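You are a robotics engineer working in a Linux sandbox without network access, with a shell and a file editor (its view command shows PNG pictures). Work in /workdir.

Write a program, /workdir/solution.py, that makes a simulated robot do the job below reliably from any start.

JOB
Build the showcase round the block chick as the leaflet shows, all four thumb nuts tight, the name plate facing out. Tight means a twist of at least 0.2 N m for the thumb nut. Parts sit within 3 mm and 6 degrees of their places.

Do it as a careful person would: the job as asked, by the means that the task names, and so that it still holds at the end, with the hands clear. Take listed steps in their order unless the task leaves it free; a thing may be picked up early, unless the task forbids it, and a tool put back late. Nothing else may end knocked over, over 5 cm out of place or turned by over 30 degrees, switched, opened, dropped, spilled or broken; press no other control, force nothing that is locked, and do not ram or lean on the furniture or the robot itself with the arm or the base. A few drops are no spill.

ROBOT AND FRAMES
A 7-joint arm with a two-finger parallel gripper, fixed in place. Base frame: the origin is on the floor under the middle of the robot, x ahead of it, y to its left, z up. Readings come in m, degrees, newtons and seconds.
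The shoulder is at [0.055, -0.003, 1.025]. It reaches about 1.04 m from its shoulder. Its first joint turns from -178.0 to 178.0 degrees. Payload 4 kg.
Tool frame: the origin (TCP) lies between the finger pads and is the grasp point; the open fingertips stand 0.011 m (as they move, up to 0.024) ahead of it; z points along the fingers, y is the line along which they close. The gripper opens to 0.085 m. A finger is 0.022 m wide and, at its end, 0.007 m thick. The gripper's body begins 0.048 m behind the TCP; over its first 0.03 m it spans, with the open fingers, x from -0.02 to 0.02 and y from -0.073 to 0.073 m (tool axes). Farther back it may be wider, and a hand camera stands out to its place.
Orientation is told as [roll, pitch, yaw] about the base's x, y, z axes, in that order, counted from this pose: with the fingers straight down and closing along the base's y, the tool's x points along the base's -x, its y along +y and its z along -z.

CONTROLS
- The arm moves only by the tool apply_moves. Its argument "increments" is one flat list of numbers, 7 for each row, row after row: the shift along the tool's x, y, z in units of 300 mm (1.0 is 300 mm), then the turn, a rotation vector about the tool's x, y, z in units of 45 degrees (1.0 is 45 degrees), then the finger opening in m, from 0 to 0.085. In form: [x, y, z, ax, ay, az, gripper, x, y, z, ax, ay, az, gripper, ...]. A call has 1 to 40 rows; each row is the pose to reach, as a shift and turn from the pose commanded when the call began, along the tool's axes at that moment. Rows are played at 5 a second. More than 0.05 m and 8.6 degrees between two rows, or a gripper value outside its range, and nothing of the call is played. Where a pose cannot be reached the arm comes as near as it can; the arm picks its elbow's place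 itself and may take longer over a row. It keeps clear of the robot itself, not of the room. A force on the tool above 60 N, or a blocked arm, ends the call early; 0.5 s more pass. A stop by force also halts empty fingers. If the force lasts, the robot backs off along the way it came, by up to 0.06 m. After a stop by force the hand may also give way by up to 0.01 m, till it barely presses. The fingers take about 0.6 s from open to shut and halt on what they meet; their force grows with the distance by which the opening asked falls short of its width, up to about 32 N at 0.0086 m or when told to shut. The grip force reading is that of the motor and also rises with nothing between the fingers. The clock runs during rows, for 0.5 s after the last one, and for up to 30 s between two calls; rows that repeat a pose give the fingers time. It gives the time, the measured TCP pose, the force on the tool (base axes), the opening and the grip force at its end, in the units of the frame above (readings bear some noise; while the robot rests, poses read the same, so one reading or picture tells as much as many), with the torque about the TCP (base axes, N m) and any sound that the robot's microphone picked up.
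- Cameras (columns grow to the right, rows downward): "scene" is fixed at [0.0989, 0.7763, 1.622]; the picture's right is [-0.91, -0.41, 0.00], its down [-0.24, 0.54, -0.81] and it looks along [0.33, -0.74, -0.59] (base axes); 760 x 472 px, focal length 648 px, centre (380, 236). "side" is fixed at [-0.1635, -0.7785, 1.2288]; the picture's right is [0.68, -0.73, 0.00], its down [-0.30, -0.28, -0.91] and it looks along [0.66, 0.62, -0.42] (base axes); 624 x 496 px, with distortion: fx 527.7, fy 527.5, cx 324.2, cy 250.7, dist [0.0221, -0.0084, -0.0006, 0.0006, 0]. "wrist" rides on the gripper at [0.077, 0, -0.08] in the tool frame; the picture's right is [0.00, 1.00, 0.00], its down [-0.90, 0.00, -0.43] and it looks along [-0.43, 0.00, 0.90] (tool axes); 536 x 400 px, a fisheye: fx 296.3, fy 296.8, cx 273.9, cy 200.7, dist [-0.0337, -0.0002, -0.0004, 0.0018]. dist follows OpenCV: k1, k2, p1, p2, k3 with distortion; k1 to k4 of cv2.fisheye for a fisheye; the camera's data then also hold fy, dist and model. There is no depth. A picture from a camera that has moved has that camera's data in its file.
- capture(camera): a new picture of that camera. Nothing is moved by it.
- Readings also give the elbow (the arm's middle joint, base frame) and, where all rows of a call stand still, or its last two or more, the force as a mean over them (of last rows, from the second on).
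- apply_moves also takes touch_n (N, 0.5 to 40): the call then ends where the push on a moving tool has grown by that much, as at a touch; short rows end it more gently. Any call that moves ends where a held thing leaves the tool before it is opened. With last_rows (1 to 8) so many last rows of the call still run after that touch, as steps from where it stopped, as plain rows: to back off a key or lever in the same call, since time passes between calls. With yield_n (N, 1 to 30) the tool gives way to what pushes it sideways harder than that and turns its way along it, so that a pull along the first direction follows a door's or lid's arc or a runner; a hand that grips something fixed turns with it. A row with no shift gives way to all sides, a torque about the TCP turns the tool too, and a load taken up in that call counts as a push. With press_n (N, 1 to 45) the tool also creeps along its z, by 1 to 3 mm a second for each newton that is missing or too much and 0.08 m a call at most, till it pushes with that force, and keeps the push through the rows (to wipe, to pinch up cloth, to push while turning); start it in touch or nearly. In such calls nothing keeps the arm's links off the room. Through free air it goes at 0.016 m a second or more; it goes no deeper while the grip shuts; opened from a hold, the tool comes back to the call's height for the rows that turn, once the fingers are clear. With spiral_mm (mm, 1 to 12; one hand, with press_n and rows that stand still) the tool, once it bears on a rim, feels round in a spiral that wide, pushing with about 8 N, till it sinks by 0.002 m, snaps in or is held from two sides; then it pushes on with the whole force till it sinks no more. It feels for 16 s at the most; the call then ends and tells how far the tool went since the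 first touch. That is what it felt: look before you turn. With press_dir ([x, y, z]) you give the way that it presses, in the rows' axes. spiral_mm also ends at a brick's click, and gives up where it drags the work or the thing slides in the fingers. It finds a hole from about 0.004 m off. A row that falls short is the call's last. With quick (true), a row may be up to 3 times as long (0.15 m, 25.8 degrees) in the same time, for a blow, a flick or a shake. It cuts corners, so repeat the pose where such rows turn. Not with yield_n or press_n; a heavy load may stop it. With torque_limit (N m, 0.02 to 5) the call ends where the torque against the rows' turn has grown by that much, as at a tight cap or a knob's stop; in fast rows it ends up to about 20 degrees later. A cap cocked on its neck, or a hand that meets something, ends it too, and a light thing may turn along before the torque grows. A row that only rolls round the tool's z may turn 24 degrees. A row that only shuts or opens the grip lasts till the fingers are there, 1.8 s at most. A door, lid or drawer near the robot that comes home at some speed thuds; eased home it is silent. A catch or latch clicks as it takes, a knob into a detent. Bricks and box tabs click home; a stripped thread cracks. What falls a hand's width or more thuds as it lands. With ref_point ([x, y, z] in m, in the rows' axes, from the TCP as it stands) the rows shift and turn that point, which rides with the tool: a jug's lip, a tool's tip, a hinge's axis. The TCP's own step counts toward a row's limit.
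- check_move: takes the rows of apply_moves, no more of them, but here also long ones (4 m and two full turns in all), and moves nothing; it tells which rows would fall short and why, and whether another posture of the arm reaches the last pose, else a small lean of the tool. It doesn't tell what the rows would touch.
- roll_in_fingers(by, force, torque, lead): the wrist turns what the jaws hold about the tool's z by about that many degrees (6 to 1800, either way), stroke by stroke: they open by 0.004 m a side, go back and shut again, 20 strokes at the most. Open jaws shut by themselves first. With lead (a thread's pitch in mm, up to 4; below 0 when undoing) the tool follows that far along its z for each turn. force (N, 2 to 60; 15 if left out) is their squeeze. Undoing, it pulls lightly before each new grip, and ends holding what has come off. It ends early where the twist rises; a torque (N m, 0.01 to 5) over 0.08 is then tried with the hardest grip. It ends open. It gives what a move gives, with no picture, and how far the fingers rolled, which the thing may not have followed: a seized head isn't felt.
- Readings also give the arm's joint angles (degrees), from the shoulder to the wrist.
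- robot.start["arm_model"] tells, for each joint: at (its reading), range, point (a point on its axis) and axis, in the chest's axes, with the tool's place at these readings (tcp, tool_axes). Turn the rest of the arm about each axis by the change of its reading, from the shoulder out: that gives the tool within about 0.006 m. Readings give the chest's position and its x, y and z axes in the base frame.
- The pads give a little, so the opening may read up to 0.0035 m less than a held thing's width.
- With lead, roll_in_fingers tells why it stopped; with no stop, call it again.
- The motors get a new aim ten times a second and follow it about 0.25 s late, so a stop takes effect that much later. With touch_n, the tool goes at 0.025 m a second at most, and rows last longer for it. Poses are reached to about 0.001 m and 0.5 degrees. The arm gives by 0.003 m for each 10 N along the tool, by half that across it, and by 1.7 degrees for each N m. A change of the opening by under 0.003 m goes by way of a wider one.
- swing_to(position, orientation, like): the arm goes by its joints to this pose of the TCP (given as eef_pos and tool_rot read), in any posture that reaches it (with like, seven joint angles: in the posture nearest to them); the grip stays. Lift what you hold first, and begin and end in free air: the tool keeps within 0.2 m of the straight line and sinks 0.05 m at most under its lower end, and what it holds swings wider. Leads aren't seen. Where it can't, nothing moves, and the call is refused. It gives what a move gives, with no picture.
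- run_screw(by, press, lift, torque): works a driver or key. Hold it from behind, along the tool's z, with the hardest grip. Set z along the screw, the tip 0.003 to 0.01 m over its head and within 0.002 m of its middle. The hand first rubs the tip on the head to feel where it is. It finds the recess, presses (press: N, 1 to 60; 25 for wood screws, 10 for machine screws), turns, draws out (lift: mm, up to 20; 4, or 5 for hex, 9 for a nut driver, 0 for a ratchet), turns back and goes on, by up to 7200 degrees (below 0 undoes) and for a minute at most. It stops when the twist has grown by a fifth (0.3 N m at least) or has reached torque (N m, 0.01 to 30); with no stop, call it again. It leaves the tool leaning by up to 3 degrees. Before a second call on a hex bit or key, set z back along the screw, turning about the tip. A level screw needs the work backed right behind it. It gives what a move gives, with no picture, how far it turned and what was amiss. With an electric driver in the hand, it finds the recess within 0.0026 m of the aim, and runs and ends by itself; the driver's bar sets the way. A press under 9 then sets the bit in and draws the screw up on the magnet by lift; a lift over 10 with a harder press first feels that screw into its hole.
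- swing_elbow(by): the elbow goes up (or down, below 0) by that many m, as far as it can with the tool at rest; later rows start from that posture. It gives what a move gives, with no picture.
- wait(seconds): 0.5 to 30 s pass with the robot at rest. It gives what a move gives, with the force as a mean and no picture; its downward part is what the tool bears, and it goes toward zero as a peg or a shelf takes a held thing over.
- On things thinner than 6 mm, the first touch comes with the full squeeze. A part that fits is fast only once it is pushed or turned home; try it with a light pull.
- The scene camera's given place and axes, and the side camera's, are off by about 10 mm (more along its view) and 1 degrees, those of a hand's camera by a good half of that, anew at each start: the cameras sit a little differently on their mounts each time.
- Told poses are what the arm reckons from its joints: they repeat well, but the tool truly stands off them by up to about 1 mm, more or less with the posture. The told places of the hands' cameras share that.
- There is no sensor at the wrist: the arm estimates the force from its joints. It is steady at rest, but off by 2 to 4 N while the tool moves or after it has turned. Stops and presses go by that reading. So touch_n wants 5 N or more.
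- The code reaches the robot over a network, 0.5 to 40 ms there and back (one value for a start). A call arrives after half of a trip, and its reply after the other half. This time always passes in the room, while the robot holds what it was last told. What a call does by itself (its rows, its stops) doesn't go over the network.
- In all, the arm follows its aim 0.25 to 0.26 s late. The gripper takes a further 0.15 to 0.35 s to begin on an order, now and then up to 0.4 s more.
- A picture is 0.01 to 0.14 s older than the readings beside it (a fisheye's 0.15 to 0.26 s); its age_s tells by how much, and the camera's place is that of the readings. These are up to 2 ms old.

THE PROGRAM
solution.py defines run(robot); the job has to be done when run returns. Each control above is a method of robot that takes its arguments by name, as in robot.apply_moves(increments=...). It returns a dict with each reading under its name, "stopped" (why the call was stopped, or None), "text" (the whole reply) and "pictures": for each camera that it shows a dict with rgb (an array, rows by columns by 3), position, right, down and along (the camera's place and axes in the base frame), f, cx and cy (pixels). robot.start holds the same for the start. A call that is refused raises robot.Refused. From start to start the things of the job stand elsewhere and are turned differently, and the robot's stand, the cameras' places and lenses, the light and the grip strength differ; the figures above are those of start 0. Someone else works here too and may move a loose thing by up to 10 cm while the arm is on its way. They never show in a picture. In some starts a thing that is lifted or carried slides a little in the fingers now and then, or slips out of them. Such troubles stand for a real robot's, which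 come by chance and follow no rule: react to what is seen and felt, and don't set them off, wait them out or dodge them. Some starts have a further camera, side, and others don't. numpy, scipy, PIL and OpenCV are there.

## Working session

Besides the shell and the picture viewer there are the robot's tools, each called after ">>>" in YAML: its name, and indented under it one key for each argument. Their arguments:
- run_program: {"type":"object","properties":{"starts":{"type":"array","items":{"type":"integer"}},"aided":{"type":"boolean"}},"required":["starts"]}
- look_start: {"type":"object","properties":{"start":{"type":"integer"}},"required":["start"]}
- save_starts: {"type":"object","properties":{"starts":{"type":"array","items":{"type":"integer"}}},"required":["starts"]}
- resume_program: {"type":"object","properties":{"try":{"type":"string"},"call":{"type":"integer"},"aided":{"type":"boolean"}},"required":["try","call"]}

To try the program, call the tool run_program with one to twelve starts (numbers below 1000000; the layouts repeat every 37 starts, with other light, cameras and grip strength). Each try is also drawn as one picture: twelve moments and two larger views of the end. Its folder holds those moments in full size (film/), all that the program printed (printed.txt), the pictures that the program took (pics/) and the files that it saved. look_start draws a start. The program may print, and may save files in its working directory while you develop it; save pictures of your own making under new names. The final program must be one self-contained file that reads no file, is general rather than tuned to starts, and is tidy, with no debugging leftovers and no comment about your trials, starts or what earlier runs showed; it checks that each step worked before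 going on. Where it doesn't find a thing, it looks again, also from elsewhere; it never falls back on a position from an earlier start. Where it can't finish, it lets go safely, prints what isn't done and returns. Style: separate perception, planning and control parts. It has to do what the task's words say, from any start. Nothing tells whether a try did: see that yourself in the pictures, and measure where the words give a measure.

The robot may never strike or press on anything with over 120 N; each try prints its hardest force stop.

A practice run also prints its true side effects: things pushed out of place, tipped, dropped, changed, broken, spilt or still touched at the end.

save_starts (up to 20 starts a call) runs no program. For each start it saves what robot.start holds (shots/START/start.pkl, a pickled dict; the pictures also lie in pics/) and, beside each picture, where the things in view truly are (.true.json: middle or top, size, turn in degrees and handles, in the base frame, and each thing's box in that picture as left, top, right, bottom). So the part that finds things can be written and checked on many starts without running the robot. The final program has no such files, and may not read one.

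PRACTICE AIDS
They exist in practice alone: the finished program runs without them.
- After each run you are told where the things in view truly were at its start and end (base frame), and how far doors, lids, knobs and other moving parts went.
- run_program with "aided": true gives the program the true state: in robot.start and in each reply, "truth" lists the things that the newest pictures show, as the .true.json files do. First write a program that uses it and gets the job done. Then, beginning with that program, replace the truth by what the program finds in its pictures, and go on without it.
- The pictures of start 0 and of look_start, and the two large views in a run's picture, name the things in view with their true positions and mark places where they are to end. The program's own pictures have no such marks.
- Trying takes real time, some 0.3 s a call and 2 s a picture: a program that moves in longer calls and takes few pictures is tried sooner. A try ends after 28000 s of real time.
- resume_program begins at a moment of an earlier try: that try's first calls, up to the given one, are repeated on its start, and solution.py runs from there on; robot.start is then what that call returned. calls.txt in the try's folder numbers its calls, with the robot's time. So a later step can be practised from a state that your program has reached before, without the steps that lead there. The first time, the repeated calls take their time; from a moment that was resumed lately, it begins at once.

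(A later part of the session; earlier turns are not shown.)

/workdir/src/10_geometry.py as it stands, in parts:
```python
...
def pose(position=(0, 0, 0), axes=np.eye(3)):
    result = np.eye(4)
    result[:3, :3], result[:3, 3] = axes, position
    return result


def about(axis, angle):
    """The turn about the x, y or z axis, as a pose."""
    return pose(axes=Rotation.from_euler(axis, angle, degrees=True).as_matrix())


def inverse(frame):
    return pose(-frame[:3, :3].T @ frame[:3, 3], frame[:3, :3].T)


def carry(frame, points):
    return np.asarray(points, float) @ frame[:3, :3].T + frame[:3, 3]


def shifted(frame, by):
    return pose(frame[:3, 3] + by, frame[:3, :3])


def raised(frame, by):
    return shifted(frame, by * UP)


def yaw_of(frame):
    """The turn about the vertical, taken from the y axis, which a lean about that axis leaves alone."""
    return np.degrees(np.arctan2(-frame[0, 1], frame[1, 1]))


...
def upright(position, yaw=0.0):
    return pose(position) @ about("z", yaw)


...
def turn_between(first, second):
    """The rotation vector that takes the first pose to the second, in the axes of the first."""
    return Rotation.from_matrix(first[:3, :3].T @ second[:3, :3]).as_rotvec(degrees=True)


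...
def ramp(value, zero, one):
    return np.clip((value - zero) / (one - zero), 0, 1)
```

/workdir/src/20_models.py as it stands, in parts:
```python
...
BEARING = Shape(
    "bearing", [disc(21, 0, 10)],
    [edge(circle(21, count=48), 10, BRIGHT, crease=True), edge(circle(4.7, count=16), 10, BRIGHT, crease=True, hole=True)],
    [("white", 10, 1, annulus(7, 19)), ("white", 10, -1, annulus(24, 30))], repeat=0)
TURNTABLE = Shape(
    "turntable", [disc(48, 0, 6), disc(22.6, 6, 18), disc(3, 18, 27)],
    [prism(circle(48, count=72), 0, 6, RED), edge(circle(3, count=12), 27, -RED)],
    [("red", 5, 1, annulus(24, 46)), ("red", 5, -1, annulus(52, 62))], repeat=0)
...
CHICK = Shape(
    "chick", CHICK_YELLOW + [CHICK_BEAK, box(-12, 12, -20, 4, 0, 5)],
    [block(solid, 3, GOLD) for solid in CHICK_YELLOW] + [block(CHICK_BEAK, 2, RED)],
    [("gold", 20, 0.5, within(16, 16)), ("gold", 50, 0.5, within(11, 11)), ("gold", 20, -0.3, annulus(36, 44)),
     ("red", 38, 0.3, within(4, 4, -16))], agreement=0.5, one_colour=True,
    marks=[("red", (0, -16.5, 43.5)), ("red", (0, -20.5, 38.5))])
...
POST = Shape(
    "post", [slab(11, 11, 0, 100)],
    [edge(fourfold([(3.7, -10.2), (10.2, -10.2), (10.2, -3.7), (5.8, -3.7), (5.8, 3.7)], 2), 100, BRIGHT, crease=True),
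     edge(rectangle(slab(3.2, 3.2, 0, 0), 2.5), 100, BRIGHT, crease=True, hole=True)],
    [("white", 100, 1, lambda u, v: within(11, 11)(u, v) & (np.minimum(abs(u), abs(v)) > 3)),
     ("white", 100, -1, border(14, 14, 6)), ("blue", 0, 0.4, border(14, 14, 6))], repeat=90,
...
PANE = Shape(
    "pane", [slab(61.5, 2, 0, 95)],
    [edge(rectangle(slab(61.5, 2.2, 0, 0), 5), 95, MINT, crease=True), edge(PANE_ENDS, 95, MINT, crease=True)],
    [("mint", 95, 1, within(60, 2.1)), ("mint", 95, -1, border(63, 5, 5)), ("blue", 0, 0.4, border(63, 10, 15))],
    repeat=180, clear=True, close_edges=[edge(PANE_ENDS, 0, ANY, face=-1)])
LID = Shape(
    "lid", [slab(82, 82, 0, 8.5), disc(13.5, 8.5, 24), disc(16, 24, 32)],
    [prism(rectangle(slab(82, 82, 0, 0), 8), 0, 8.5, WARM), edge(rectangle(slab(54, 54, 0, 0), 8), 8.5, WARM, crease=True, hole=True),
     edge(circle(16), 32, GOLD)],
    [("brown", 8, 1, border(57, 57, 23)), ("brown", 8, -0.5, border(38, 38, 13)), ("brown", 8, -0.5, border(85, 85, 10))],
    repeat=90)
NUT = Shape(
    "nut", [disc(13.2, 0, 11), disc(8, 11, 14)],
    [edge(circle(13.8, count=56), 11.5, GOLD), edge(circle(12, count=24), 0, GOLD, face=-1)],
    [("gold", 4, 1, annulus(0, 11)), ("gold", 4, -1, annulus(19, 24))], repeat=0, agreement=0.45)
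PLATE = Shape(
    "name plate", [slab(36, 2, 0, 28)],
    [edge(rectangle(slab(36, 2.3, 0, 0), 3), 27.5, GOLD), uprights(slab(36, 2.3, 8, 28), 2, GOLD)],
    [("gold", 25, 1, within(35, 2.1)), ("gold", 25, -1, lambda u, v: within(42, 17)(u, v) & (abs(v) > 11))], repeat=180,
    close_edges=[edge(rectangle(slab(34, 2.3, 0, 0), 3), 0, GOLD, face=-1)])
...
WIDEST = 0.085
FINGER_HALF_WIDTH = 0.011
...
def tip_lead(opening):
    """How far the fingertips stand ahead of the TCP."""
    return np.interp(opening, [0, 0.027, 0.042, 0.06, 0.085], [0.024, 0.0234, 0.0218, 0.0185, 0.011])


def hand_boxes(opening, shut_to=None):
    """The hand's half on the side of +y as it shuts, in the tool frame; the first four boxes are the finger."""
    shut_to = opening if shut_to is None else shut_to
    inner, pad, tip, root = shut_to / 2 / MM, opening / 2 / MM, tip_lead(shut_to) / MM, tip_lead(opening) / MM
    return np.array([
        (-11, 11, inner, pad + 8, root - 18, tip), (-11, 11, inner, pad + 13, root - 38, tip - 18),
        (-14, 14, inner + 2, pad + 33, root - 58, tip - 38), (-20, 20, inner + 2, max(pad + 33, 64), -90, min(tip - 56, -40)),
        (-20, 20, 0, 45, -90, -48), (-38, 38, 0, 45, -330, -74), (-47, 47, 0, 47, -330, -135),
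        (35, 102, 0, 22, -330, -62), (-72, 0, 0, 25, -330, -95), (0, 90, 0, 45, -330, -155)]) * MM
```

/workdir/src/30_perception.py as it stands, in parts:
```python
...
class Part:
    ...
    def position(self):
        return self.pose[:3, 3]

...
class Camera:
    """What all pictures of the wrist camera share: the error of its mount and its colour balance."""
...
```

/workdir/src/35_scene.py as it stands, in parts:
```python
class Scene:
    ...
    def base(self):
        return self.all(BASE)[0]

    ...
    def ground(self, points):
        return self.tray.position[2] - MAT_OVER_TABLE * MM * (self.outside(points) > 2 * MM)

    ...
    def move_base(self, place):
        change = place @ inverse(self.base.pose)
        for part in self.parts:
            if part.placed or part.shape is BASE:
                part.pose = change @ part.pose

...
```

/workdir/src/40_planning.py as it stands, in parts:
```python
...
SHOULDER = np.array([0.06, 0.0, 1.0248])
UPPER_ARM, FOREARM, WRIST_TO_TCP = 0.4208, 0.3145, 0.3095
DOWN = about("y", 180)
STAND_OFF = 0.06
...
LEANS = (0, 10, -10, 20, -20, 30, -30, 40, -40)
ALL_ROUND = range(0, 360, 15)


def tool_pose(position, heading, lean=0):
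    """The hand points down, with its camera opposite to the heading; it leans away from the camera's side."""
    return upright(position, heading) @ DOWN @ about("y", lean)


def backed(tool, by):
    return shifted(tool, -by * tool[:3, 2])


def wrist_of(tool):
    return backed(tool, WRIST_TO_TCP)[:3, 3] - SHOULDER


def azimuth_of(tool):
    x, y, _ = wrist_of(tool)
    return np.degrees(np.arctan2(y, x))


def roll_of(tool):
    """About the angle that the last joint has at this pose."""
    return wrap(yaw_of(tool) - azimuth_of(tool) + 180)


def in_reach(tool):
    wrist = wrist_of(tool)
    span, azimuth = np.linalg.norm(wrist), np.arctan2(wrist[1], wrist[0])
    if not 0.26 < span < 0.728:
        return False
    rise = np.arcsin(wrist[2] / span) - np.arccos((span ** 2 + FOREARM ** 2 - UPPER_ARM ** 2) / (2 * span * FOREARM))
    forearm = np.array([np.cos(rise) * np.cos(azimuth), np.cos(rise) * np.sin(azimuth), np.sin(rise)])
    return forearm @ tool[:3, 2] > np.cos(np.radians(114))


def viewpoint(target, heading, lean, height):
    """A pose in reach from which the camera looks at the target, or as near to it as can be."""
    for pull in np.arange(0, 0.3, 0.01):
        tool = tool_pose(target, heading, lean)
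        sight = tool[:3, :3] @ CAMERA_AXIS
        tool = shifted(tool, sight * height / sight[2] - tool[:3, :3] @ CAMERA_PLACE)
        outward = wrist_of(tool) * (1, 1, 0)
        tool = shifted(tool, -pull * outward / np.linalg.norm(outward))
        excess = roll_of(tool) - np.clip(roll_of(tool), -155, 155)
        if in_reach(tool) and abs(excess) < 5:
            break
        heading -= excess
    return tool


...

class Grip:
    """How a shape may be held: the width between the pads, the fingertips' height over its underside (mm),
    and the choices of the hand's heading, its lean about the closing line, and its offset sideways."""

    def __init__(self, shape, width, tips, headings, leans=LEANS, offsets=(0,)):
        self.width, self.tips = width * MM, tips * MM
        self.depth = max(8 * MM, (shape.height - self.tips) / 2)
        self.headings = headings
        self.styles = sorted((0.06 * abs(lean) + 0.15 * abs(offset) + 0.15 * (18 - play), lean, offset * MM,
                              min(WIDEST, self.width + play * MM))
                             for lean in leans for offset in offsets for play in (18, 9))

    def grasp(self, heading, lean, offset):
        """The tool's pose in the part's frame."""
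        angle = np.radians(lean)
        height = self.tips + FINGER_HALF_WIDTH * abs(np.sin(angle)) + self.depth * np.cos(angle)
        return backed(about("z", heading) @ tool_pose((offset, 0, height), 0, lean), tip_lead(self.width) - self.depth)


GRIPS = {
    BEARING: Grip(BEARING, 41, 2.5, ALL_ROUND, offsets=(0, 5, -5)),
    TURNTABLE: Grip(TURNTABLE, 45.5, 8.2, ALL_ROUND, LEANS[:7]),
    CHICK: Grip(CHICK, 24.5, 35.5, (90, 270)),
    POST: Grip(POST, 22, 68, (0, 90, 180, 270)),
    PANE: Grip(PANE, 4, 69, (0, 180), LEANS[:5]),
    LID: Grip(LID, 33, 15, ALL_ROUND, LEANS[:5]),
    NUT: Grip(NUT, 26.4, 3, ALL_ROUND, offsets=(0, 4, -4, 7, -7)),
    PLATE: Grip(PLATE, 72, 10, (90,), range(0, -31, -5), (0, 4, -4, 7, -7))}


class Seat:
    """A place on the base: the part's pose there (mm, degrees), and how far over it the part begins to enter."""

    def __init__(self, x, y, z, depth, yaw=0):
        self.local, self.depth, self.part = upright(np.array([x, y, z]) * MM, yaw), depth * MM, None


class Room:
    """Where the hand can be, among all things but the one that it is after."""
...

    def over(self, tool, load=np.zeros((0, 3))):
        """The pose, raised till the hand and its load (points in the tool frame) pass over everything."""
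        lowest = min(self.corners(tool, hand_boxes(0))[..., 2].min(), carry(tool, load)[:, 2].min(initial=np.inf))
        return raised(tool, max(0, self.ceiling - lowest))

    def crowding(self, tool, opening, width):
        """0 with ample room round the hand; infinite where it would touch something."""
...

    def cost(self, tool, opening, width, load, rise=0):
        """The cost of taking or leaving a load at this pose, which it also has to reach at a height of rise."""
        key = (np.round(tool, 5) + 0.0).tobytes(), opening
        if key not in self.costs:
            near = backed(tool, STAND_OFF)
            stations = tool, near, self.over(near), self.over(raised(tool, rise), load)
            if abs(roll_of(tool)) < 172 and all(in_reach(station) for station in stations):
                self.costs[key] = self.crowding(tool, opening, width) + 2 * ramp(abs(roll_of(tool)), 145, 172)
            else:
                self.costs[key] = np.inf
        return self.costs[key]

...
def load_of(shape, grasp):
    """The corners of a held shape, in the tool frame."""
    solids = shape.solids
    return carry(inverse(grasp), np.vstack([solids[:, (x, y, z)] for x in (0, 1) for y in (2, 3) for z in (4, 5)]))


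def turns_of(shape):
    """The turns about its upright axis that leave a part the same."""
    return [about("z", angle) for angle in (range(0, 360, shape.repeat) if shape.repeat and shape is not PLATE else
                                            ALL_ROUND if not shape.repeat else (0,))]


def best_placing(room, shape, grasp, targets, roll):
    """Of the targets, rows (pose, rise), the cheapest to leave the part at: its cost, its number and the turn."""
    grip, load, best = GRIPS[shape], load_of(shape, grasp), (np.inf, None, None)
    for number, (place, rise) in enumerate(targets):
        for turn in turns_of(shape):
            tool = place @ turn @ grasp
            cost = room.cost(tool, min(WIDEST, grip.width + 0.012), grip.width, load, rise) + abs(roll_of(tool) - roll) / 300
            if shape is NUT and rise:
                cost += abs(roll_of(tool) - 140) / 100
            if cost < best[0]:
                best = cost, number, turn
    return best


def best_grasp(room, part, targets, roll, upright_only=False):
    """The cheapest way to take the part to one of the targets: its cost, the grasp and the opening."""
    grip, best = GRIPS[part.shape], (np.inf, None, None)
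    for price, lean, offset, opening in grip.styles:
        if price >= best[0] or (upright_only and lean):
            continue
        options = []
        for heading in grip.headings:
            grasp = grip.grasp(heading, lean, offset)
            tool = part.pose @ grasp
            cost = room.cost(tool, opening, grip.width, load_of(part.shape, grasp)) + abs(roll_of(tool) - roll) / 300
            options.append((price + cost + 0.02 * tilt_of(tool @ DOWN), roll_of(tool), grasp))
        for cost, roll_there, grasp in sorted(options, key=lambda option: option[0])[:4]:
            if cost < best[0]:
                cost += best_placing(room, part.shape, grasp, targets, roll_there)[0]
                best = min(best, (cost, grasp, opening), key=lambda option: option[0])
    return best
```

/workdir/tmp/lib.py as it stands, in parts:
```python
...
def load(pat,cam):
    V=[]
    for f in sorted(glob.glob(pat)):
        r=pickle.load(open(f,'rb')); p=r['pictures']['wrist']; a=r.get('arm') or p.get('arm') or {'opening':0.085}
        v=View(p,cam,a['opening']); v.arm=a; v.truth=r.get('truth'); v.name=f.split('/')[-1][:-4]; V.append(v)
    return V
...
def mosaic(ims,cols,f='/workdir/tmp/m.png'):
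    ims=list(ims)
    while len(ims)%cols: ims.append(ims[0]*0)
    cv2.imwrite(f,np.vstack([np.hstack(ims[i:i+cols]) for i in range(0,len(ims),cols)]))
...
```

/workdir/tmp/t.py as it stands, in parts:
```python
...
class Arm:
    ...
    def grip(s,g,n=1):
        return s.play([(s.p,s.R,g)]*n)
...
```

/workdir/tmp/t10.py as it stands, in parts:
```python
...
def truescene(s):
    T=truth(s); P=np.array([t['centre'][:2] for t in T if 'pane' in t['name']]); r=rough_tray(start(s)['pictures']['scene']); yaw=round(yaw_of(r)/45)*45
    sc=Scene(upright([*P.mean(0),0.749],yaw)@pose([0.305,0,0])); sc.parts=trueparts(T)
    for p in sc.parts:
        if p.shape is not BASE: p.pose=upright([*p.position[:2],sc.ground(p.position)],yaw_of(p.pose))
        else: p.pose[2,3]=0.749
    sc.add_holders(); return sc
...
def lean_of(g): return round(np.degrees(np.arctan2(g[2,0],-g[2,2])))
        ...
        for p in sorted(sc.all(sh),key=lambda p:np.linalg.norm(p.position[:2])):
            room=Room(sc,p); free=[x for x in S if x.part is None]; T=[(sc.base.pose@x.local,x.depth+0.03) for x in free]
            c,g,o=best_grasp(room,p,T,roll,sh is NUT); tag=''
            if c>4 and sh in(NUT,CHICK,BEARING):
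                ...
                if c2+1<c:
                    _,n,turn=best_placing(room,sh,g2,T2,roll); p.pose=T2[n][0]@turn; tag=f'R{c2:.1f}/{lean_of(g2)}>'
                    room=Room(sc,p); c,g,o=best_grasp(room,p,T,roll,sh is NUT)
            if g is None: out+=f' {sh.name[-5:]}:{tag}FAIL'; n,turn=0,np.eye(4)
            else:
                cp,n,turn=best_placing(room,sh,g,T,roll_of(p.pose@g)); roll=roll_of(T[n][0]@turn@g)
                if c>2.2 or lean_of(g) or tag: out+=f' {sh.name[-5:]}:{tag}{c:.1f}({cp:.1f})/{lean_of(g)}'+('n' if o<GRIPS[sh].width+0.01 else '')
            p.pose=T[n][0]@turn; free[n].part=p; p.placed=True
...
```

View /workdir/tmp/m.png

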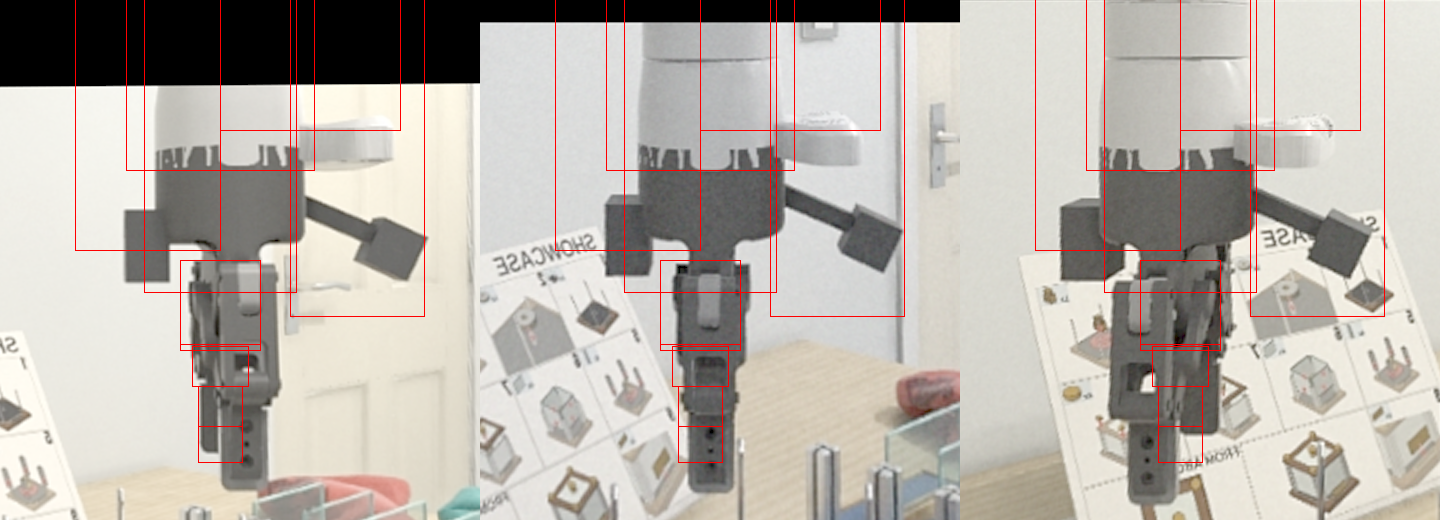

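```bash
cd /workdir; python3 - <<'E'
import re
p='src/20_models.py'; s=open(p).read()
a=s.index("        (-20, 20, 0, 45, -90, -48)"); 
s=s[:a]+"""        (-20, 20, 0, 45, -330, -48), (-38, 38, 0, 42, -330, -98), (-54, 0, 0, 24, -330, -80), (60, 104, 0, 22, -330, -78),
        (0, 60, 0, 22, -330, -98), (-42, 92, 0, 46, -330, -133)]) * MM
"""
s=s.replace("max(pad + 33, 64), -90, min(tip - 56, -40))","max(pad + 31, 64), -98, min(tip - 56, -40))").replace("inner + 2, pad + 33, root - 58","inner + 2, pad + 31, root - 58")
open(p,'w').write(s)
p='src/40_planning.py'; s=open(p).read()
s=s.replace('''def viewpoint(''','''def reaching(tool, pivot):
    """The pose, tilted about a point of the tool frame as far as it takes to bring a far wrist into reach."""
    outward = about("z", azimuth_of(tool))
    frame = pose(carry(tool, pivot)) @ outward
    for angle in range(13):
        tilted = frame @ about("y", -angle) @ inverse(frame) @ tool
        if np.linalg.norm(wrist_of(tilted)) < FARTHEST:
            return tilted
    return tool


def viewpoint(''')
s=s.replace("0.26 < span < 0.728","NEAREST < span < FARTHEST").replace('DOWN = about("y", 180)','NEAREST, FARTHEST = 0.255, 0.729  # the wrist\'s distance from the shoulder\nDOWN = about("y", 180)')
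a=s.index("class Grip:"); b=s.index("class Seat:")
s=s[:a]+'''class Grip:
    """How a shape may be held: the width between the pads, and the choices, the best first, of the fingertips' height
    over its underside, the hand's heading, its lean about the closing line, and its offset sideways (mm, degrees)."""

    def __init__(self, shape, width, tips, headings, leans=LEANS, offsets=(0,)):
        self.shape, self.width, self.headings = shape, width * MM, headings
        self.released = min(WIDEST, self.width + 12 * MM)
        self.styles = sorted(
            (1.0 * rank + 0.06 * abs(lean) + 0.15 * abs(offset) + 0.15 * (18 - play), min(WIDEST, self.width + play * MM),
             height * MM, lean, offset * MM)
            for rank, height in enumerate(tips) for lean in leans for offset in offsets for play in (18, 9))

    def grasp(self, heading, tips, lean, offset):
        """The tool's pose in the part's frame."""
        depth = np.clip((self.shape.height - tips) / 2, 8 * MM, 18 * MM)
        height = tips + FINGER_HALF_WIDTH * abs(np.sin(np.radians(lean))) + depth * np.cos(np.radians(lean))
        return backed(about("z", heading) @ tool_pose((offset, 0, height), 0, lean), tip_lead(self.width) - depth)


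GRIPS = {grip.shape: grip for grip in (
    Grip(BEARING, 41, [2.5], ALL_ROUND, offsets=(0, 5, -5)),
    Grip(TURNTABLE, 45.5, [8.2], ALL_ROUND, LEANS[:7]),
    Grip(CHICK, 24.5, [35.5], (90, 270)),
    Grip(POST, 22, [66], (0, 90, 180, 270)),
    Grip(PANE, 4, [67, 52], (0, 180), LEANS[:5]),
    Grip(LID, 33, [15], ALL_ROUND, LEANS[:5]),
    Grip(NUT, 26.4, [3], ALL_ROUND, offsets=(0, 4, -4, 7, -7)),
    Grip(PLATE, 72, [11, 17], (90,), range(0, -31, -5), (0, -4, -7)))}
PLATE_BY_ITS_FACES = Grip(PLATE, 4.5, [11], (0, 180), LEANS[:7])


'''+s[b:]
s=s.replace('''        return raised(tool, max(0, self.ceiling - lowest))
''','''        return reaching(raised(tool, max(0, self.ceiling - lowest)), foot_of(load))
''').replace("def over(self, tool, load=np.zeros((0, 3))):","def over(self, tool, load=NOTHING):").replace("ALL_ROUND = range(0, 360, 15)","ALL_ROUND = range(0, 360, 15)\nNOTHING = np.zeros((0, 3))")
s=s.replace('''def turns_of(''','''def foot_of(load):
    """The middle of the load's farthest end, in the tool frame."""
    return load[load[:, 2] > load[:, 2].mean()].mean(0) if len(load) else np.zeros(3)


def turns_of(''')
s=s.replace("stations = tool, near, self.over(near), self.over(raised(tool, rise), load)","stations = tool, near, raised(tool, rise), self.over(near), self.over(tool, load)")
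s=s.replace("load, rise=0):","load, rise=0.025):")
s=s.replace("def best_placing(room, shape, grasp, targets, roll):","def best_placing(room, grip, grasp, targets, roll):").replace("grip, load, best = GRIPS[shape], load_of(shape, grasp), (np.inf, None, None)","load, best = load_of(grip.shape, grasp), (np.inf, None, None)").replace("in turns_of(shape):\n            tool","in turns_of(grip.shape):\n            tool").replace("min(WIDEST, grip.width + 0.012)","grip.released").replace("if shape is NUT and rise","if grip.shape is NUT and rise")
s=s.replace("def best_grasp(room, part, targets,","def best_grasp(room, part, grip, targets,").replace("grip, best = GRIPS[part.shape], (np.inf, None, None)","best = (np.inf, None, None)").replace("for price, lean, offset, opening in","for price, opening, tips, lean, offset in").replace("grip.grasp(heading, lean, offset)","grip.grasp(heading, tips, lean, offset)").replace("best_placing(room, part.shape, grasp","best_placing(room, grip, grasp")
open(p,'w').write(s)
p='tmp/t10.py'; s=open(p).read()
s=s.replace("best_grasp(room,p,","best_grasp(room,p,GRIPS[sh],").replace("best_placing(room,sh,","best_placing(room,GRIPS[sh],").replace("x.depth+0.03","x.depth+0.005")
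s=s.replace("            if g is None:","""            if sh is PLATE and c>3:
                p0=p.pose; O=[]
                for d in (0,-0.03,0.03):
                    p.pose=p0@pose([d,0,0]); O.append((*best_grasp(room,p,GRIPS[sh],T,roll),d)); 
                c,g,o,d=min(O,key=lambda o:o[0]+(o[3]!=0)); p.pose=p0@pose([d,0,0]); tag=f'S{d}:'
                if d: tag+='%.1f>'%best_grasp(room,Part(PLATE,p0),PLATE_BY_ITS_FACES,[(p.pose,0)],roll)[0]
                if g is not None: tag+=str((g[:3,3]*1000).round())
            if g is None:""")
open(p,'w').write(s)
E
OMP_NUM_THREADS=1 timeout 550 python3 tmp/t10.py
```

```text
0 1  plate:S0:[-0. -3. 29.]3.2(0.3)/-25
1 2  chick:2.4(2.4)/0 post:1.5(0.6)/10 post:1.5(0.7)/10 pane:2.4(0.6)/20 lid:1.1(0.1)/10 plate:S0.03:inf>[-0. -3. 29.]4.8(1.4)/-25
2 2  plate:S0:[-0. -2. 29.]4.7(1.9)/-20
3 5  chick:2.9(0.6)/0 nut:R2.0/-20>0.0(0.0)/0 plate:S0:FAIL
4 2  plate:S0.03:0.7>[-0. -5. 34.]5.4(1.6)/-10
5 1  plate:S0:[-0. -1. 34.]6.9(2.7)/-10
6 2  post:1.5(0.6)/10 post:1.5(0.7)/10 pane:2.4(0.6)/20 lid:1.1(0.1)/10 plate:S0.03:inf>[-0. -3. 29.]4.8(1.4)/-25
7 2  plate:S0.03:0.8>[-0. -3. 29.]5.4(1.8)/-25
8 9  nut:FAIL plate:S0:FAIL
9 2  chick:1.3(0.2)/10 post:1.5(0.7)/10 post:1.5(0.7)/10 pane:2.6(0.5)/10 lid:1.0(0.1)/10 plate:S0.03:inf>[-0. -3. 29.]5.6(1.9)/-25
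10 2  chick:1.6(0.4)/10 nut:3.5(0.1)/0 plate:S0:FAIL
11 2  nut:2.5(0.4)/0 plate:S0:FAIL
12 6  post:1.5(0.6)/10 post:1.5(0.7)/10 pane:2.4(0.6)/20 lid:1.1(0.1)/10 nut:R2.3/-20>0.7(0.3)/0 plate:S0.03:inf>[-0. -3. 29.]4.8(1.4)/-25
13 1  post:1.6(0.7)/10 pane:1.2(0.2)/10 lid:0.9(0.1)/10 plate:S0:FAIL
14 2  chick:3.4(0.2)/-20 plate:S0:[-0. -3. 29.]4.6(0.8)/-25
15 6  post:1.6(0.7)/10 lid:0.9(0.1)/10 nut:R2.0/-10>0.7(0.4)/0 plate:S0.03:inf>[-0. -3. 29.]3.6(0.7)/-25
16 10  nut:R3.8/-30>0.5(0.5)/0 nut:R4.2/20>0.1(0.1)/0 plate:S0.03:0.8>[-0. -3. 29.]3.3(0.4)/-25
17 2  plate:S0.03:0.7>[-0. -3. 29.]3.9(0.7)/-25
18 6  nut:R2.0/-20>0.6(0.3)/0 plate:S0.03:0.8>[-0. -2. 29.]3.9(1.4)/-20
19 3  chick:2.5(0.6)/0 nut:R1.6/-10>0.1(0.1)/0 plate:S0.03:0.8>[-0. -3. 29.]5.4(1.8)/-25
20 5  nut:FAIL plate:S0.03:0.9>[-0. -3. 29.]5.0(1.6)/-25
21 2  chick:2.9(0.6)/0 plate:S0.03:0.9>[-0. -3. 29.]5.0(1.6)/-25
22 2  nut:R0.9/-10>0.5(0.5)/0 plate:S0.03:0.8>[-0. -3. 29.]3.0(0.0)/-25
23 2  chick:R3.3/40>1.9(0.5)/0 plate:S0.03:0.8>[-0. -3. 29.]5.4(1.8)/-25
24 2  plate:S0:FAIL
25 2  post:1.5(0.6)/10 post:1.5(0.7)/10 pane:2.4(0.6)/20 lid:1.1(0.1)/10 nut:2.9(0.4)/0 plate:S0.03:inf>[-0. -3. 29.]4.8(1.4)/-25
26 2  plate:S0:[-0. -2. 34.]5.6(1.2)/-15
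27 2  post:1.6(0.7)/10 lid:0.9(0.1)/10 plate:S0.03:inf>[-0. -3. 29.]3.6(0.7)/-25
28 2  plate:S0:FAIL
29 5  lid:0.9(0.1)/10 nut:3.6(1.0)/0 nut:R1.5/-10>0.7(0.3)/0 plate:S0.03:0.8>[-0. -3. 29.]4.5(1.2)/-25
30 3  nut:R2.0/-10>0.5(0.5)/0 plate:S0.03:0.7>[-0. -3. 29.]2.9(0.0)/-25
31 2  post:1.5(0.7)/10 post:1.5(0.7)/10 pane:2.6(0.5)/10 lid:1.0(0.1)/10 plate:S0.03:inf>[-0. -3. 29.]5.6(1.9)/-25
32 1  plate:S0:[-0. -3. 29.]4.6(0.4)/-25
33 5  post:2.3(0.6)/10 post:2.0(0.9)/10 pane:FAIL nut:R1.9/-20>1.0(0.1)/0 plate:S0:[-0. -3. 29.]5.0(0.3)/-25
34 7  nut:R3.0/-10>0.5(0.5)/0 nut:R2.2/-20>0.7(0.3)/0 plate:S0.03:0.8>[-0. -2. 29.]5.0(2.2)/-20
35 4  chick:2.4(0.5)/0 nut:R1.6/-20>0.6(0.6)/0 plate:S0:[-0. -5. 34.]6.3(1.5)/-10
36 11  nut:R4.0/-30>0.7(0.4)/0 plate:S0:FAIL
```

```bash
cd /workdir; python3 - <<'E'
p='src/40_planning.py'; s=open(p).read()
a=s.index("            near = backed(tool, STAND_OFF)"); b=s.index("        return self.costs[key]")
s=s[:a]+'''            near, entry = backed(tool, STAND_OFF), reaching(raised(tool, rise), foot_of(load))
            self.costs[key] = np.inf
            if all(in_reach(station) for station in (tool, near, entry)) and in_reach(self.over(tool, load)):
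                self.costs[key] = (self.crowding(tool, opening, width) + 1.5 * np.linalg.norm(turn_between(tool, entry))
                                   + ramp(abs(roll_of(tool)), 145, 180))
'''+s[b:]
open(p,'w').write(s)
p='tmp/t10.py'; s=open(p).read()
s=s.replace("p.pose=upright([*p.position[:2],sc.ground(p.position)],yaw_of(p.pose))","p.pose=upright([*p.position[:2],sc.ground(p.position)],yaw_of(p.pose) if p.shape.repeat else yaw)")
s=s.replace("free=[x for x in S if x.part is None];","free=[max((x for x in S if x.part is None),key=lambda x:np.linalg.norm((sc.base.pose@x.local)[:3,3]-SHOULDER))];")
a=s.index("                p0=p.pose; O=[]"); b=s.index("            if g is None:")
s=s[:a]+"""                b0=sc.base.pose; O=[]
                for d in [(0,0,0)]+[tuple(carry(about('z',a),[0.035,0,0])) for a in range(0,360,30)]:
                    sc.move_base(shifted(b0,np.array(d))); room=Room(sc,p); T=[(sc.base.pose@free[0].local,0.013)]; O.append((*best_grasp(room,p,GRIPS[sh],T,roll),d))
                c,g,o,d=min(O,key=lambda o:o[0]+2*any(o[3])); sc.move_base(shifted(b0,np.array(d))); tag=f'S{O[0][0]:.1f}{(np.array(d)@sc.tray.pose[:3,:2]*1000).round()}:'
                room=Room(sc,p); T=[(sc.base.pose@free[0].local,0.013)]
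                if g is not None: tag+=str((g[1:3,3]*1000).round())
"""+s[b:]
s=s.replace("if c>2.2 or lean_of(g) or tag","if c>2.2 or (lean_of(g) and 0) or tag")
open(p,'w').write(s)
E
OMP_NUM_THREADS=1 timeout 570 python3 tmp/t10.py $(seq 0 18) > tmp/a.txt & OMP_NUM_THREADS=1 timeout 570 python3 tmp/t10.py $(seq 19 36) > tmp/b.txt; wait; cat tmp/a.txt tmp/b.txt
```

```text
0 4  plate:S3.3[0. 0.]:[-3. 29.]3.3(0.3)/-25
1 7  nut:R0.1/0>FAIL nut:R0.1/0>FAIL plate:Sinf[-25. -25.]:[-3. 29.]3.4(0.6)/-25
2 5  plate:S4.5[0. 0.]:[-2. 34.]4.5(1.2)/-15
3 8  nut:R2.0/-20>0.0(0.0)/0 plate:Sinf[-34.  -9.]:[-3. 29.]5.4(1.8)/-25
4 5  plate:S7.2[ -9. -34.]:[-2. 29.]3.9(1.1)/-20
5 4  plate:S6.1[0. 0.]:[-1. 34.]6.1(2.7)/-10
6 7  nut:R0.1/0>FAIL nut:R0.1/0>FAIL plate:Sinf[-25. -25.]:[-3. 29.]3.4(0.6)/-25
7 5  plate:Sinf[-25. -25.]:[-3. 29.]4.1(0.8)/-25
8 12  nut:FAIL plate:Sinf[-34.  -9.]:[-3. 29.]5.6(2.1)/-25
9 6  nut:R0.3/0>FAIL nut:2.5(1.3)/0 plate:Sinf[-25. -25.]:[-3. 29.]3.8(0.9)/-25
10 5  plate:Sinf[-35.   0.]:[-2. 29.]5.6(2.6)/-20
11 5  plate:Sinf[-34.  -9.]:[-3. 29.]5.4(1.8)/-25
12 11  nut:R0.0/0>FAIL nut:R2.3/-20>FAIL plate:Sinf[-25. -25.]:[-3. 29.]3.4(0.6)/-25
13 4  plate:Sinf[-25. -25.]:[-8. 33.]6.3(2.4)/-5
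14 5  chick:3.4(0.2)/-20 plate:S4.1[0. 0.]:[-3. 29.]4.1(0.8)/-25
15 8  nut:R1.8/-10>0.5(0.4)/0 plate:Sinf[-25. -25.]:[-3. 29.]3.4(0.3)/-25
16 5  nut:2.4(0.1)/0 nut:3.8(1.0)/0 plate:Sinf[-25. -25.]:[-3. 29.]3.1(0.2)/-25
17 4  plate:S7.7[-30. -17.]:[-3. 29.]3.8(0.7)/-25
18 10  nut:R2.0/-20>0.6(0.3)/0 plate:Sinf[-30.  18.]:[-3. 29.]3.5(0.5)/-25
19 7  nut:R1.6/-10>0.1(0.1)/0 plate:Sinf[-25. -25.]:[-3. 29.]4.1(0.8)/-25
20 9  nut:FAIL plate:Sinf[-25. -25.]:[-3. 29.]4.0(0.8)/-25
21 5  plate:Sinf[-25. -25.]:[-3. 29.]4.0(0.8)/-25
22 5  nut:R1.0/-10>0.2(0.1)/0 plate:Sinf[-35.   0.]:[-3. 29.]3.1(0.2)/-25
23 5  chick:R3.4/40>1.4(0.5)/0 plate:Sinf[-25. -25.]:[-3. 29.]4.1(0.8)/-25
24 5  plate:Sinf[-34.  -9.]:[-3. 29.]5.5(2.1)/-25
25 8  nut:R1.3/0>FAIL nut:R0.3/0>FAIL plate:Sinf[-25. -25.]:[-3. 29.]3.4(0.6)/-25
26 4  plate:S4.9[0. 0.]:[-2. 34.]4.9(1.2)/-15
27 5  plate:Sinf[-25. -25.]:[-3. 29.]3.4(0.3)/-25
28 6  plate:Sinf[-34.  -9.]:[-3. 29.]5.5(2.0)/-25
29 7  nut:3.0(1.1)/0 nut:3.4(0.7)/0 plate:Sinf[-25. -25.]:[-3. 29.]3.7(0.6)/-25
30 6  nut:R2.3/-10>0.2(0.1)/0 plate:Sinf[-35.   0.]:[-3. 29.]3.1(0.2)/-25
31 6  nut:R0.3/0>FAIL nut:2.8(1.4)/0 plate:Sinf[-25. -25.]:[-3. 29.]4.3(0.9)/-25
32 4  plate:S3.8[0. 0.]:[-3. 29.]3.8(0.4)/-25
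33 9  post:2.2(0.7)/10 pane:5.9(3.1)/-20 nut:R1.6/-10>FAIL nut:R0.4/0>FAIL plate:S3.8[0. 0.]:[-3. 29.]3.8(0.3)/-25
34 10  nut:R2.5/-10>0.3(0.1)/0 nut:R2.0/-20>0.4(0.1)/0 plate:Sinf[-30.  18.]:[-2. 29.]4.2(1.4)/-20
35 7  nut:R2.0/-10>0.4(0.4)/0 plate:S5.5[0. 0.]:[-5. 34.]5.5(1.5)/-10
36 15  nut:R3.9/-30>0.8(0.4)/0 plate:Sinf[-35.   0.]:[-2. 29.]5.6(2.6)/-20
```

```bash
cd /workdir; cat > tmp/t12.py <<'E'
exec(open('tmp/t10.py').read().split("if __name__")[0])
for s in range(37):
    sc=truescene(s); b=sc.base
    sp=sorted(np.linalg.norm(wrist_of(tool_pose(carry(b.pose,np.array([x,y,132+26+4])*MM),0))) for x,y in ROD_PLACES)
    free=[]
    for a in (180,225,270):
        d=sc.tray.pose[:3,:3]@carry(about('z',a),[1,0,0]); P=np.vstack([carry(t.pose,t.shape.skin) for t in sc.things if t is not b]); 
        for k in range(0,50,2):
            L=carry(inverse(shifted(b.pose,d*k*MM)),P)*1000
            if np.any((abs(L[:,0])<96)&(abs(L[:,1]+10)<106)): break
        free.append(k)
    print(s,np.round(sp[-2:],3).tolist(),free,end=' | ' if s%3<2 else '\n')
for s in (8,20):
    sc=truescene(s); print(s,[(carry(inverse(sc.tray.pose),p.position)*1000,round(np.linalg.norm(wrist_of(tool_pose(raised(p.pose,0.026)[:3,3],0))),3)) for p in sc.all(NUT)+sc.all(BASE)])
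E
OMP_NUM_THREADS=1 python3 tmp/t12.py
```

```text
0 [0.531, 0.587] [22, 28, 48] | 1 [0.72, 0.743] [48, 48, 48] | 2 [0.521, 0.566] [26, 44, 48]
3 [0.624, 0.63] [18, 10, 8] | 4 [0.606, 0.64] [48, 48, 36] | 5 [0.655, 0.656] [34, 48, 48]
6 [0.72, 0.743] [48, 16, 12] | 7 [0.669, 0.684] [48, 24, 48] | 8 [0.672, 0.676] [48, 48, 42]
9 [0.718, 0.731] [48, 12, 8] | 10 [0.561, 0.565] [48, 48, 48] | 11 [0.624, 0.63] [48, 48, 48]
12 [0.72, 0.743] [12, 16, 48] | 13 [0.689, 0.71] [48, 46, 32] | 14 [0.694, 0.706] [0, 0, 0]
15 [0.678, 0.712] [20, 28, 38] | 16 [0.63, 0.666] [48, 48, 48] | 17 [0.546, 0.556] [8, 12, 48]
18 [0.56, 0.588] [12, 18, 26] | 19 [0.669, 0.684] [22, 30, 48] | 20 [0.622, 0.638] [48, 48, 48]
21 [0.622, 0.638] [48, 48, 48] | 22 [0.567, 0.605] [48, 48, 48] | 23 [0.669, 0.684] [48, 48, 48]
24 [0.623, 0.628] [48, 48, 38] | 25 [0.72, 0.743] [48, 48, 48] | 26 [0.597, 0.6] [38, 48, 48]
27 [0.678, 0.712] [48, 48, 48] | 28 [0.659, 0.661] [48, 48, 16] | 29 [0.672, 0.696] [48, 48, 48]
30 [0.567, 0.605] [48, 18, 14] | 31 [0.718, 0.731] [48, 48, 40] | 32 [0.666, 0.69] [0, 0, 0]
33 [0.732, 0.746] [28, 38, 28] | 34 [0.558, 0.574] [6, 10, 26] | 35 [0.649, 0.652] [8, 12, 48]
36 [0.561, 0.565] [14, 22, 16] | 8 [(array([-72.01, 170.06,  -9.  ]), np.float64(0.706)), (array([-306.77, -189.15,   -9.  ]), np.float64(0.449)), (array([ 0.12, 40.05,  0.  ]), np.float64(0.576))]
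20 [(array([-375.36, -138.95,    0.  ]), np.float64(0.462)), (array([   7.19, -180.67,   -9.  ]), np.float64(0.316)), (array([ 0.12, 40.05,  0.  ]), np.float64(0.531))]
```

```bash
cd /workdir; cat > tmp/t13.py <<'E'
exec(open('tmp/lib.py').read())
cam=Camera(); N=['s03_bearing_above','s08_turntable_above','s13_chick_above','s33_post_above','s53_pane_above','s58_lid_above','s63_nut_above','s55_pane_done','s60_lid_done']
mosaic([load(f'runs/006_start36/{n}.pkl',cam)[0].rgb[:,:,::-1] for n in N],3)
E
python3 tmp/t13.py
```

```text
(no output)
```

View /workdir/tmp/m.png

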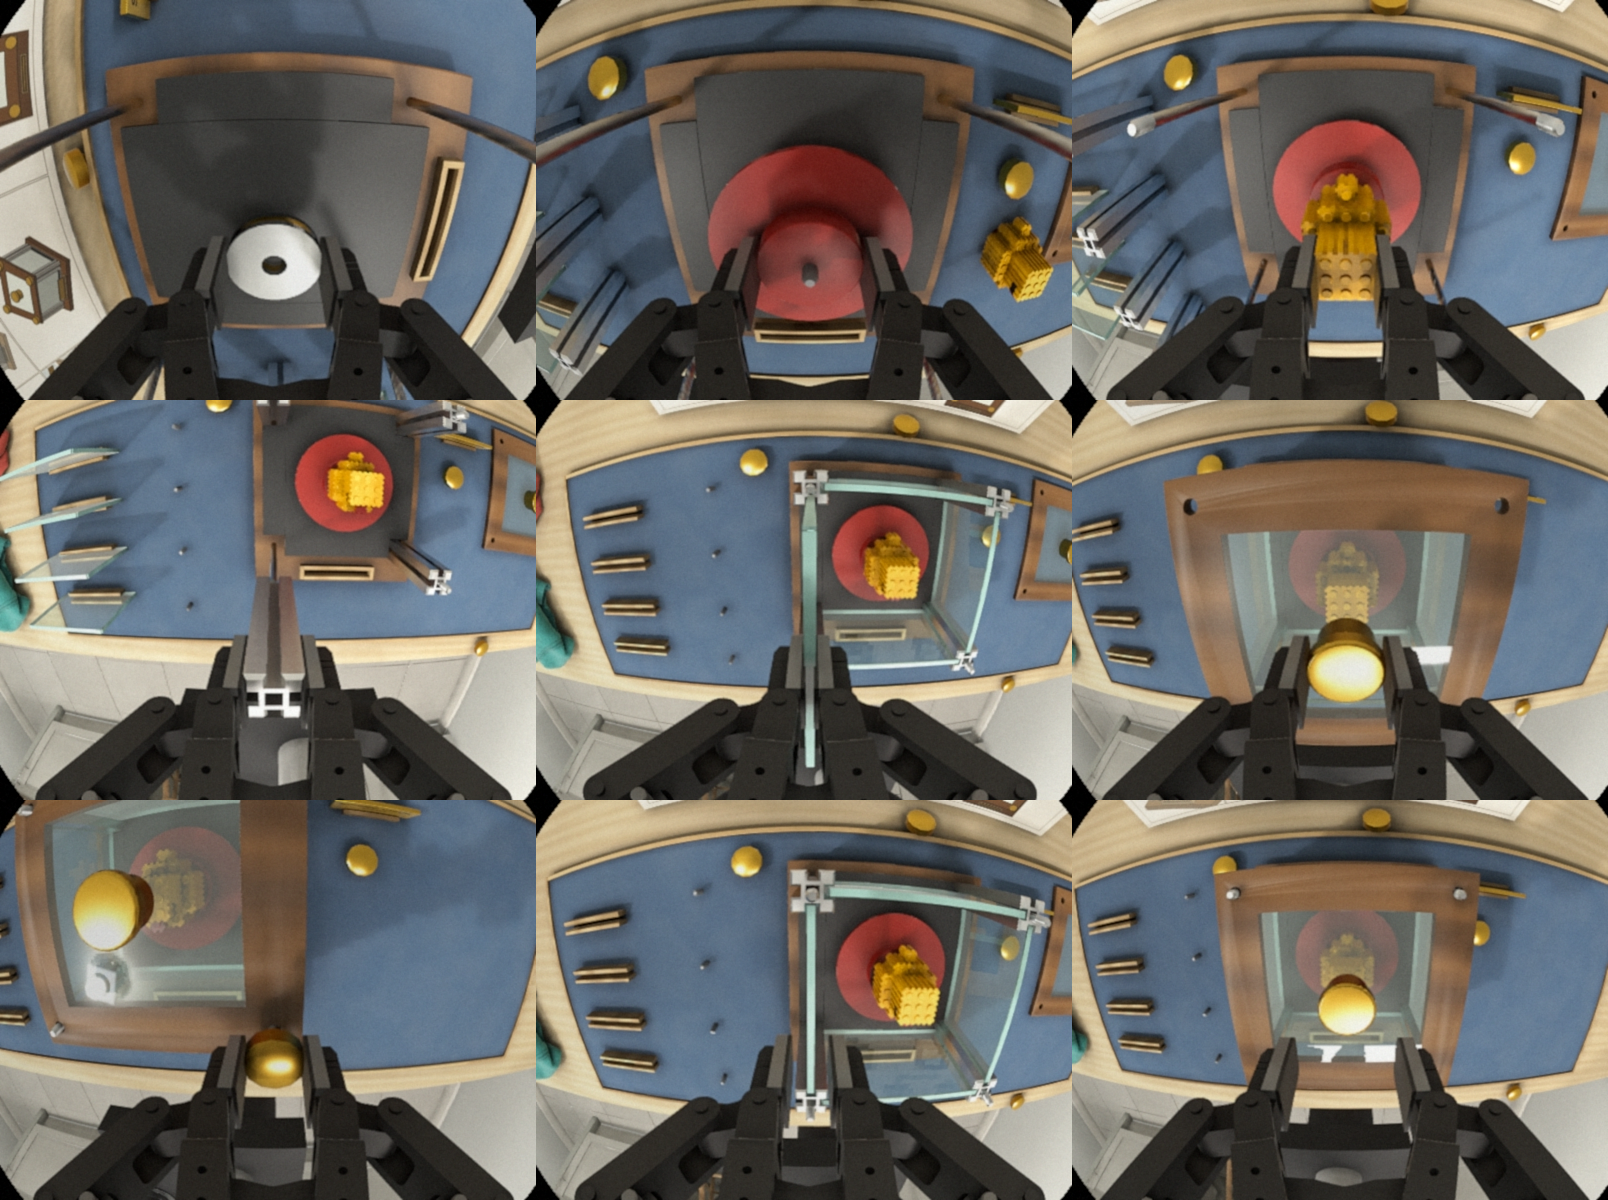

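```bash
cd /workdir; sed -n '3p;9p' runs/007_start36/printed.txt | cut -c250-1400; grep -h -i "down want" runs/006_start36/printed.txt | cut -c1-330 | head -14; sed -n 1,12p runs/007_start36/calls.txt | cut -c1-200; tail -12 runs/007_start36/calls.txt | cut -c1-200
```

```text
.4, 63.0, 109.3, -33.6, 59.9, -132.9] | fingers rolled: 720.0 | strokes: 5 335
.4, 68.5, 109.0, -39.0, 64.0, -156.1] | fingers rolled: 21.0 | strokes: 2 | stopped: the twist at the wrist rose to the torque asked for 1072
  down want 0.7940 35.3 [0.5149, -0.0155, 0.7952] [0.0, 0.1, 89.9] F [-0.3, 0.6, -1.1] T [-0.08, 0.07, -0.08] o 0.0403 29.3 stopped in row 4: the force on the tool changed by as much as was asked; the commanded pose now lies on the row's line, as far along as the tool got {'stopped in row 4': "the force on the tool changed by as
  down want 0.8095 64.6 [0.5149, -0.0152, 0.8098] [0.2, 0.1, 179.9] F [1.1, -0.7, -0.2] T [0.25, 0.14, 0.05] o 0.0459 30.7 stopped in row 3: the force on the tool changed by as much as was asked; the commanded pose now lies on the row's line, as far along as the tool got {'stopped in row 3': "the force on the tool changed by as 
  down want 0.8580 94.1 [0.5143, -0.0151, 0.8589] [0.1, 0.1, 180.0] F [-1.0, 0.6, -0.1] T [-0.02, -0.04, 0.05] o 0.0239 30.9 stopped in row 2: the force on the tool changed by as much as was asked; the commanded pose now lies on the row's line, as far along as the tool got {'stopped in row 2': "the force on the tool changed by a
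  down want 0.8590 125.4 [0.5832, -0.083, 0.859] [-0.1, 0.0, 180.0] F [-3.8, 0.6, 5.6] T [-0.07, -0.15, -0.03] o 0.022 30.8  
  down want 0.8590 156.9 [0.5831, 0.0528, 0.8597] [-0.1, 0.0, 180.0] F [-1.5, 0.6, 1.3] T [-0.2, -0.17, 0.06] o 0.022 30.9 stopped in row 24: the force on the tool changed by as much as was asked; the commanded pose now lies on the row's line, as far along as the tool got {'stopped in row 24': "the force on the tool changed by a
  down want 0.8590 187.7 [0.4466, -0.083, 0.8586] [-0.1, 0.3, -180.0] F [2.4, 1.3, 5.7] T [-0.06, 0.48, 0.0] o 0.022 30.7  
  down want 0.8590 220.8 [0.4468, 0.0529, 0.8593] [0.0, -0.1, 180.0] F [-0.6, -1.5, -0.2] T [0.26, -0.02, -0.05] o 0.022 30.1 stopped in row 24: the force on the tool changed by as much as was asked; the commanded pose now lies on the row's line, as far along as the tool got {'stopped in row 24': "the force on the tool changed b
  down want 0.8650 253.9 [0.5831, -0.015, 0.8658] [0.2, -0.3, -90.2] F [-0.4, -1.4, 1.0] T [0.27, 0.02, 0.02] o 0.004 26.9 stopped in row 20: the force on the tool changed by as much as was asked; the commanded pose now lies on the row's line, as far along as the tool got {'stopped in row 20': "the force on the tool changed by a
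  down want 0.8650 287.9 [0.4473, -0.0156, 0.8658] [0.0, 0.2, -90.1] F [0.6, -0.7, 0.3] T [0.04, 0.15, -0.07] o 0.004 27.1 stopped in row 20: the force on the tool changed by as much as was asked; the commanded pose now lies on the row's line, as far along as the tool got {'stopped in row 20': "the force on the tool changed by a
  down want 0.8650 321.2 [0.5155, -0.0828, 0.8659] [0.0, -0.1, -179.9] F [-2.0, 0.1, -0.2] T [-0.03, -0.35, -0.15] o 0.004 27.7 stopped in row 20: the force on the tool changed by as much as was asked; the commanded pose now lies on the row's line, as far along as the tool got {'stopped in row 20': "the force on the tool changed
  down want 0.8650 353.8 [0.516, 0.0536, 0.8656] [0.1, -0.4, 179.8] F [-0.5, 0.1, -0.4] T [-0.03, 0.1, 0.14] o 0.004 27.5 stopped in row 20: the force on the tool changed by as much as was asked; the commanded pose now lies on the row's line, as far along as the tool got {'stopped in row 20': "the force on the tool changed by as
  down want 0.9050 382.8 [0.5155, -0.0152, 0.9055] [0.0, 0.3, -179.9] F [-2.5, 1.8, 4.1] T [-0.39, 0.11, -0.11] o 0.0335 31.2  
1 8.0 s swing_to
2 8.7 s apply_moves
3 11.6 s apply_moves
4 13.3 s apply_moves
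5 13.3 s capture
6 15.2 s apply_moves
7 16.1 s apply_moves
8 17.1 s apply_moves
9 17.9 s apply_moves
10 18.9 s apply_moves
11 19.8 s apply_moves
12 21.5 s apply_moves
352 408.0 s apply_moves
353 408.0 s capture
354 458.7 s roll_in_fingers
355 458.7 s capture
356 517.7 s roll_in_fingers
357 517.7 s capture
358 576.6 s roll_in_fingers
359 576.6 s capture
360 588.8 s roll_in_fingers
361 588.8 s capture
362 590.1 s apply_moves
363 590.1 s capture
```

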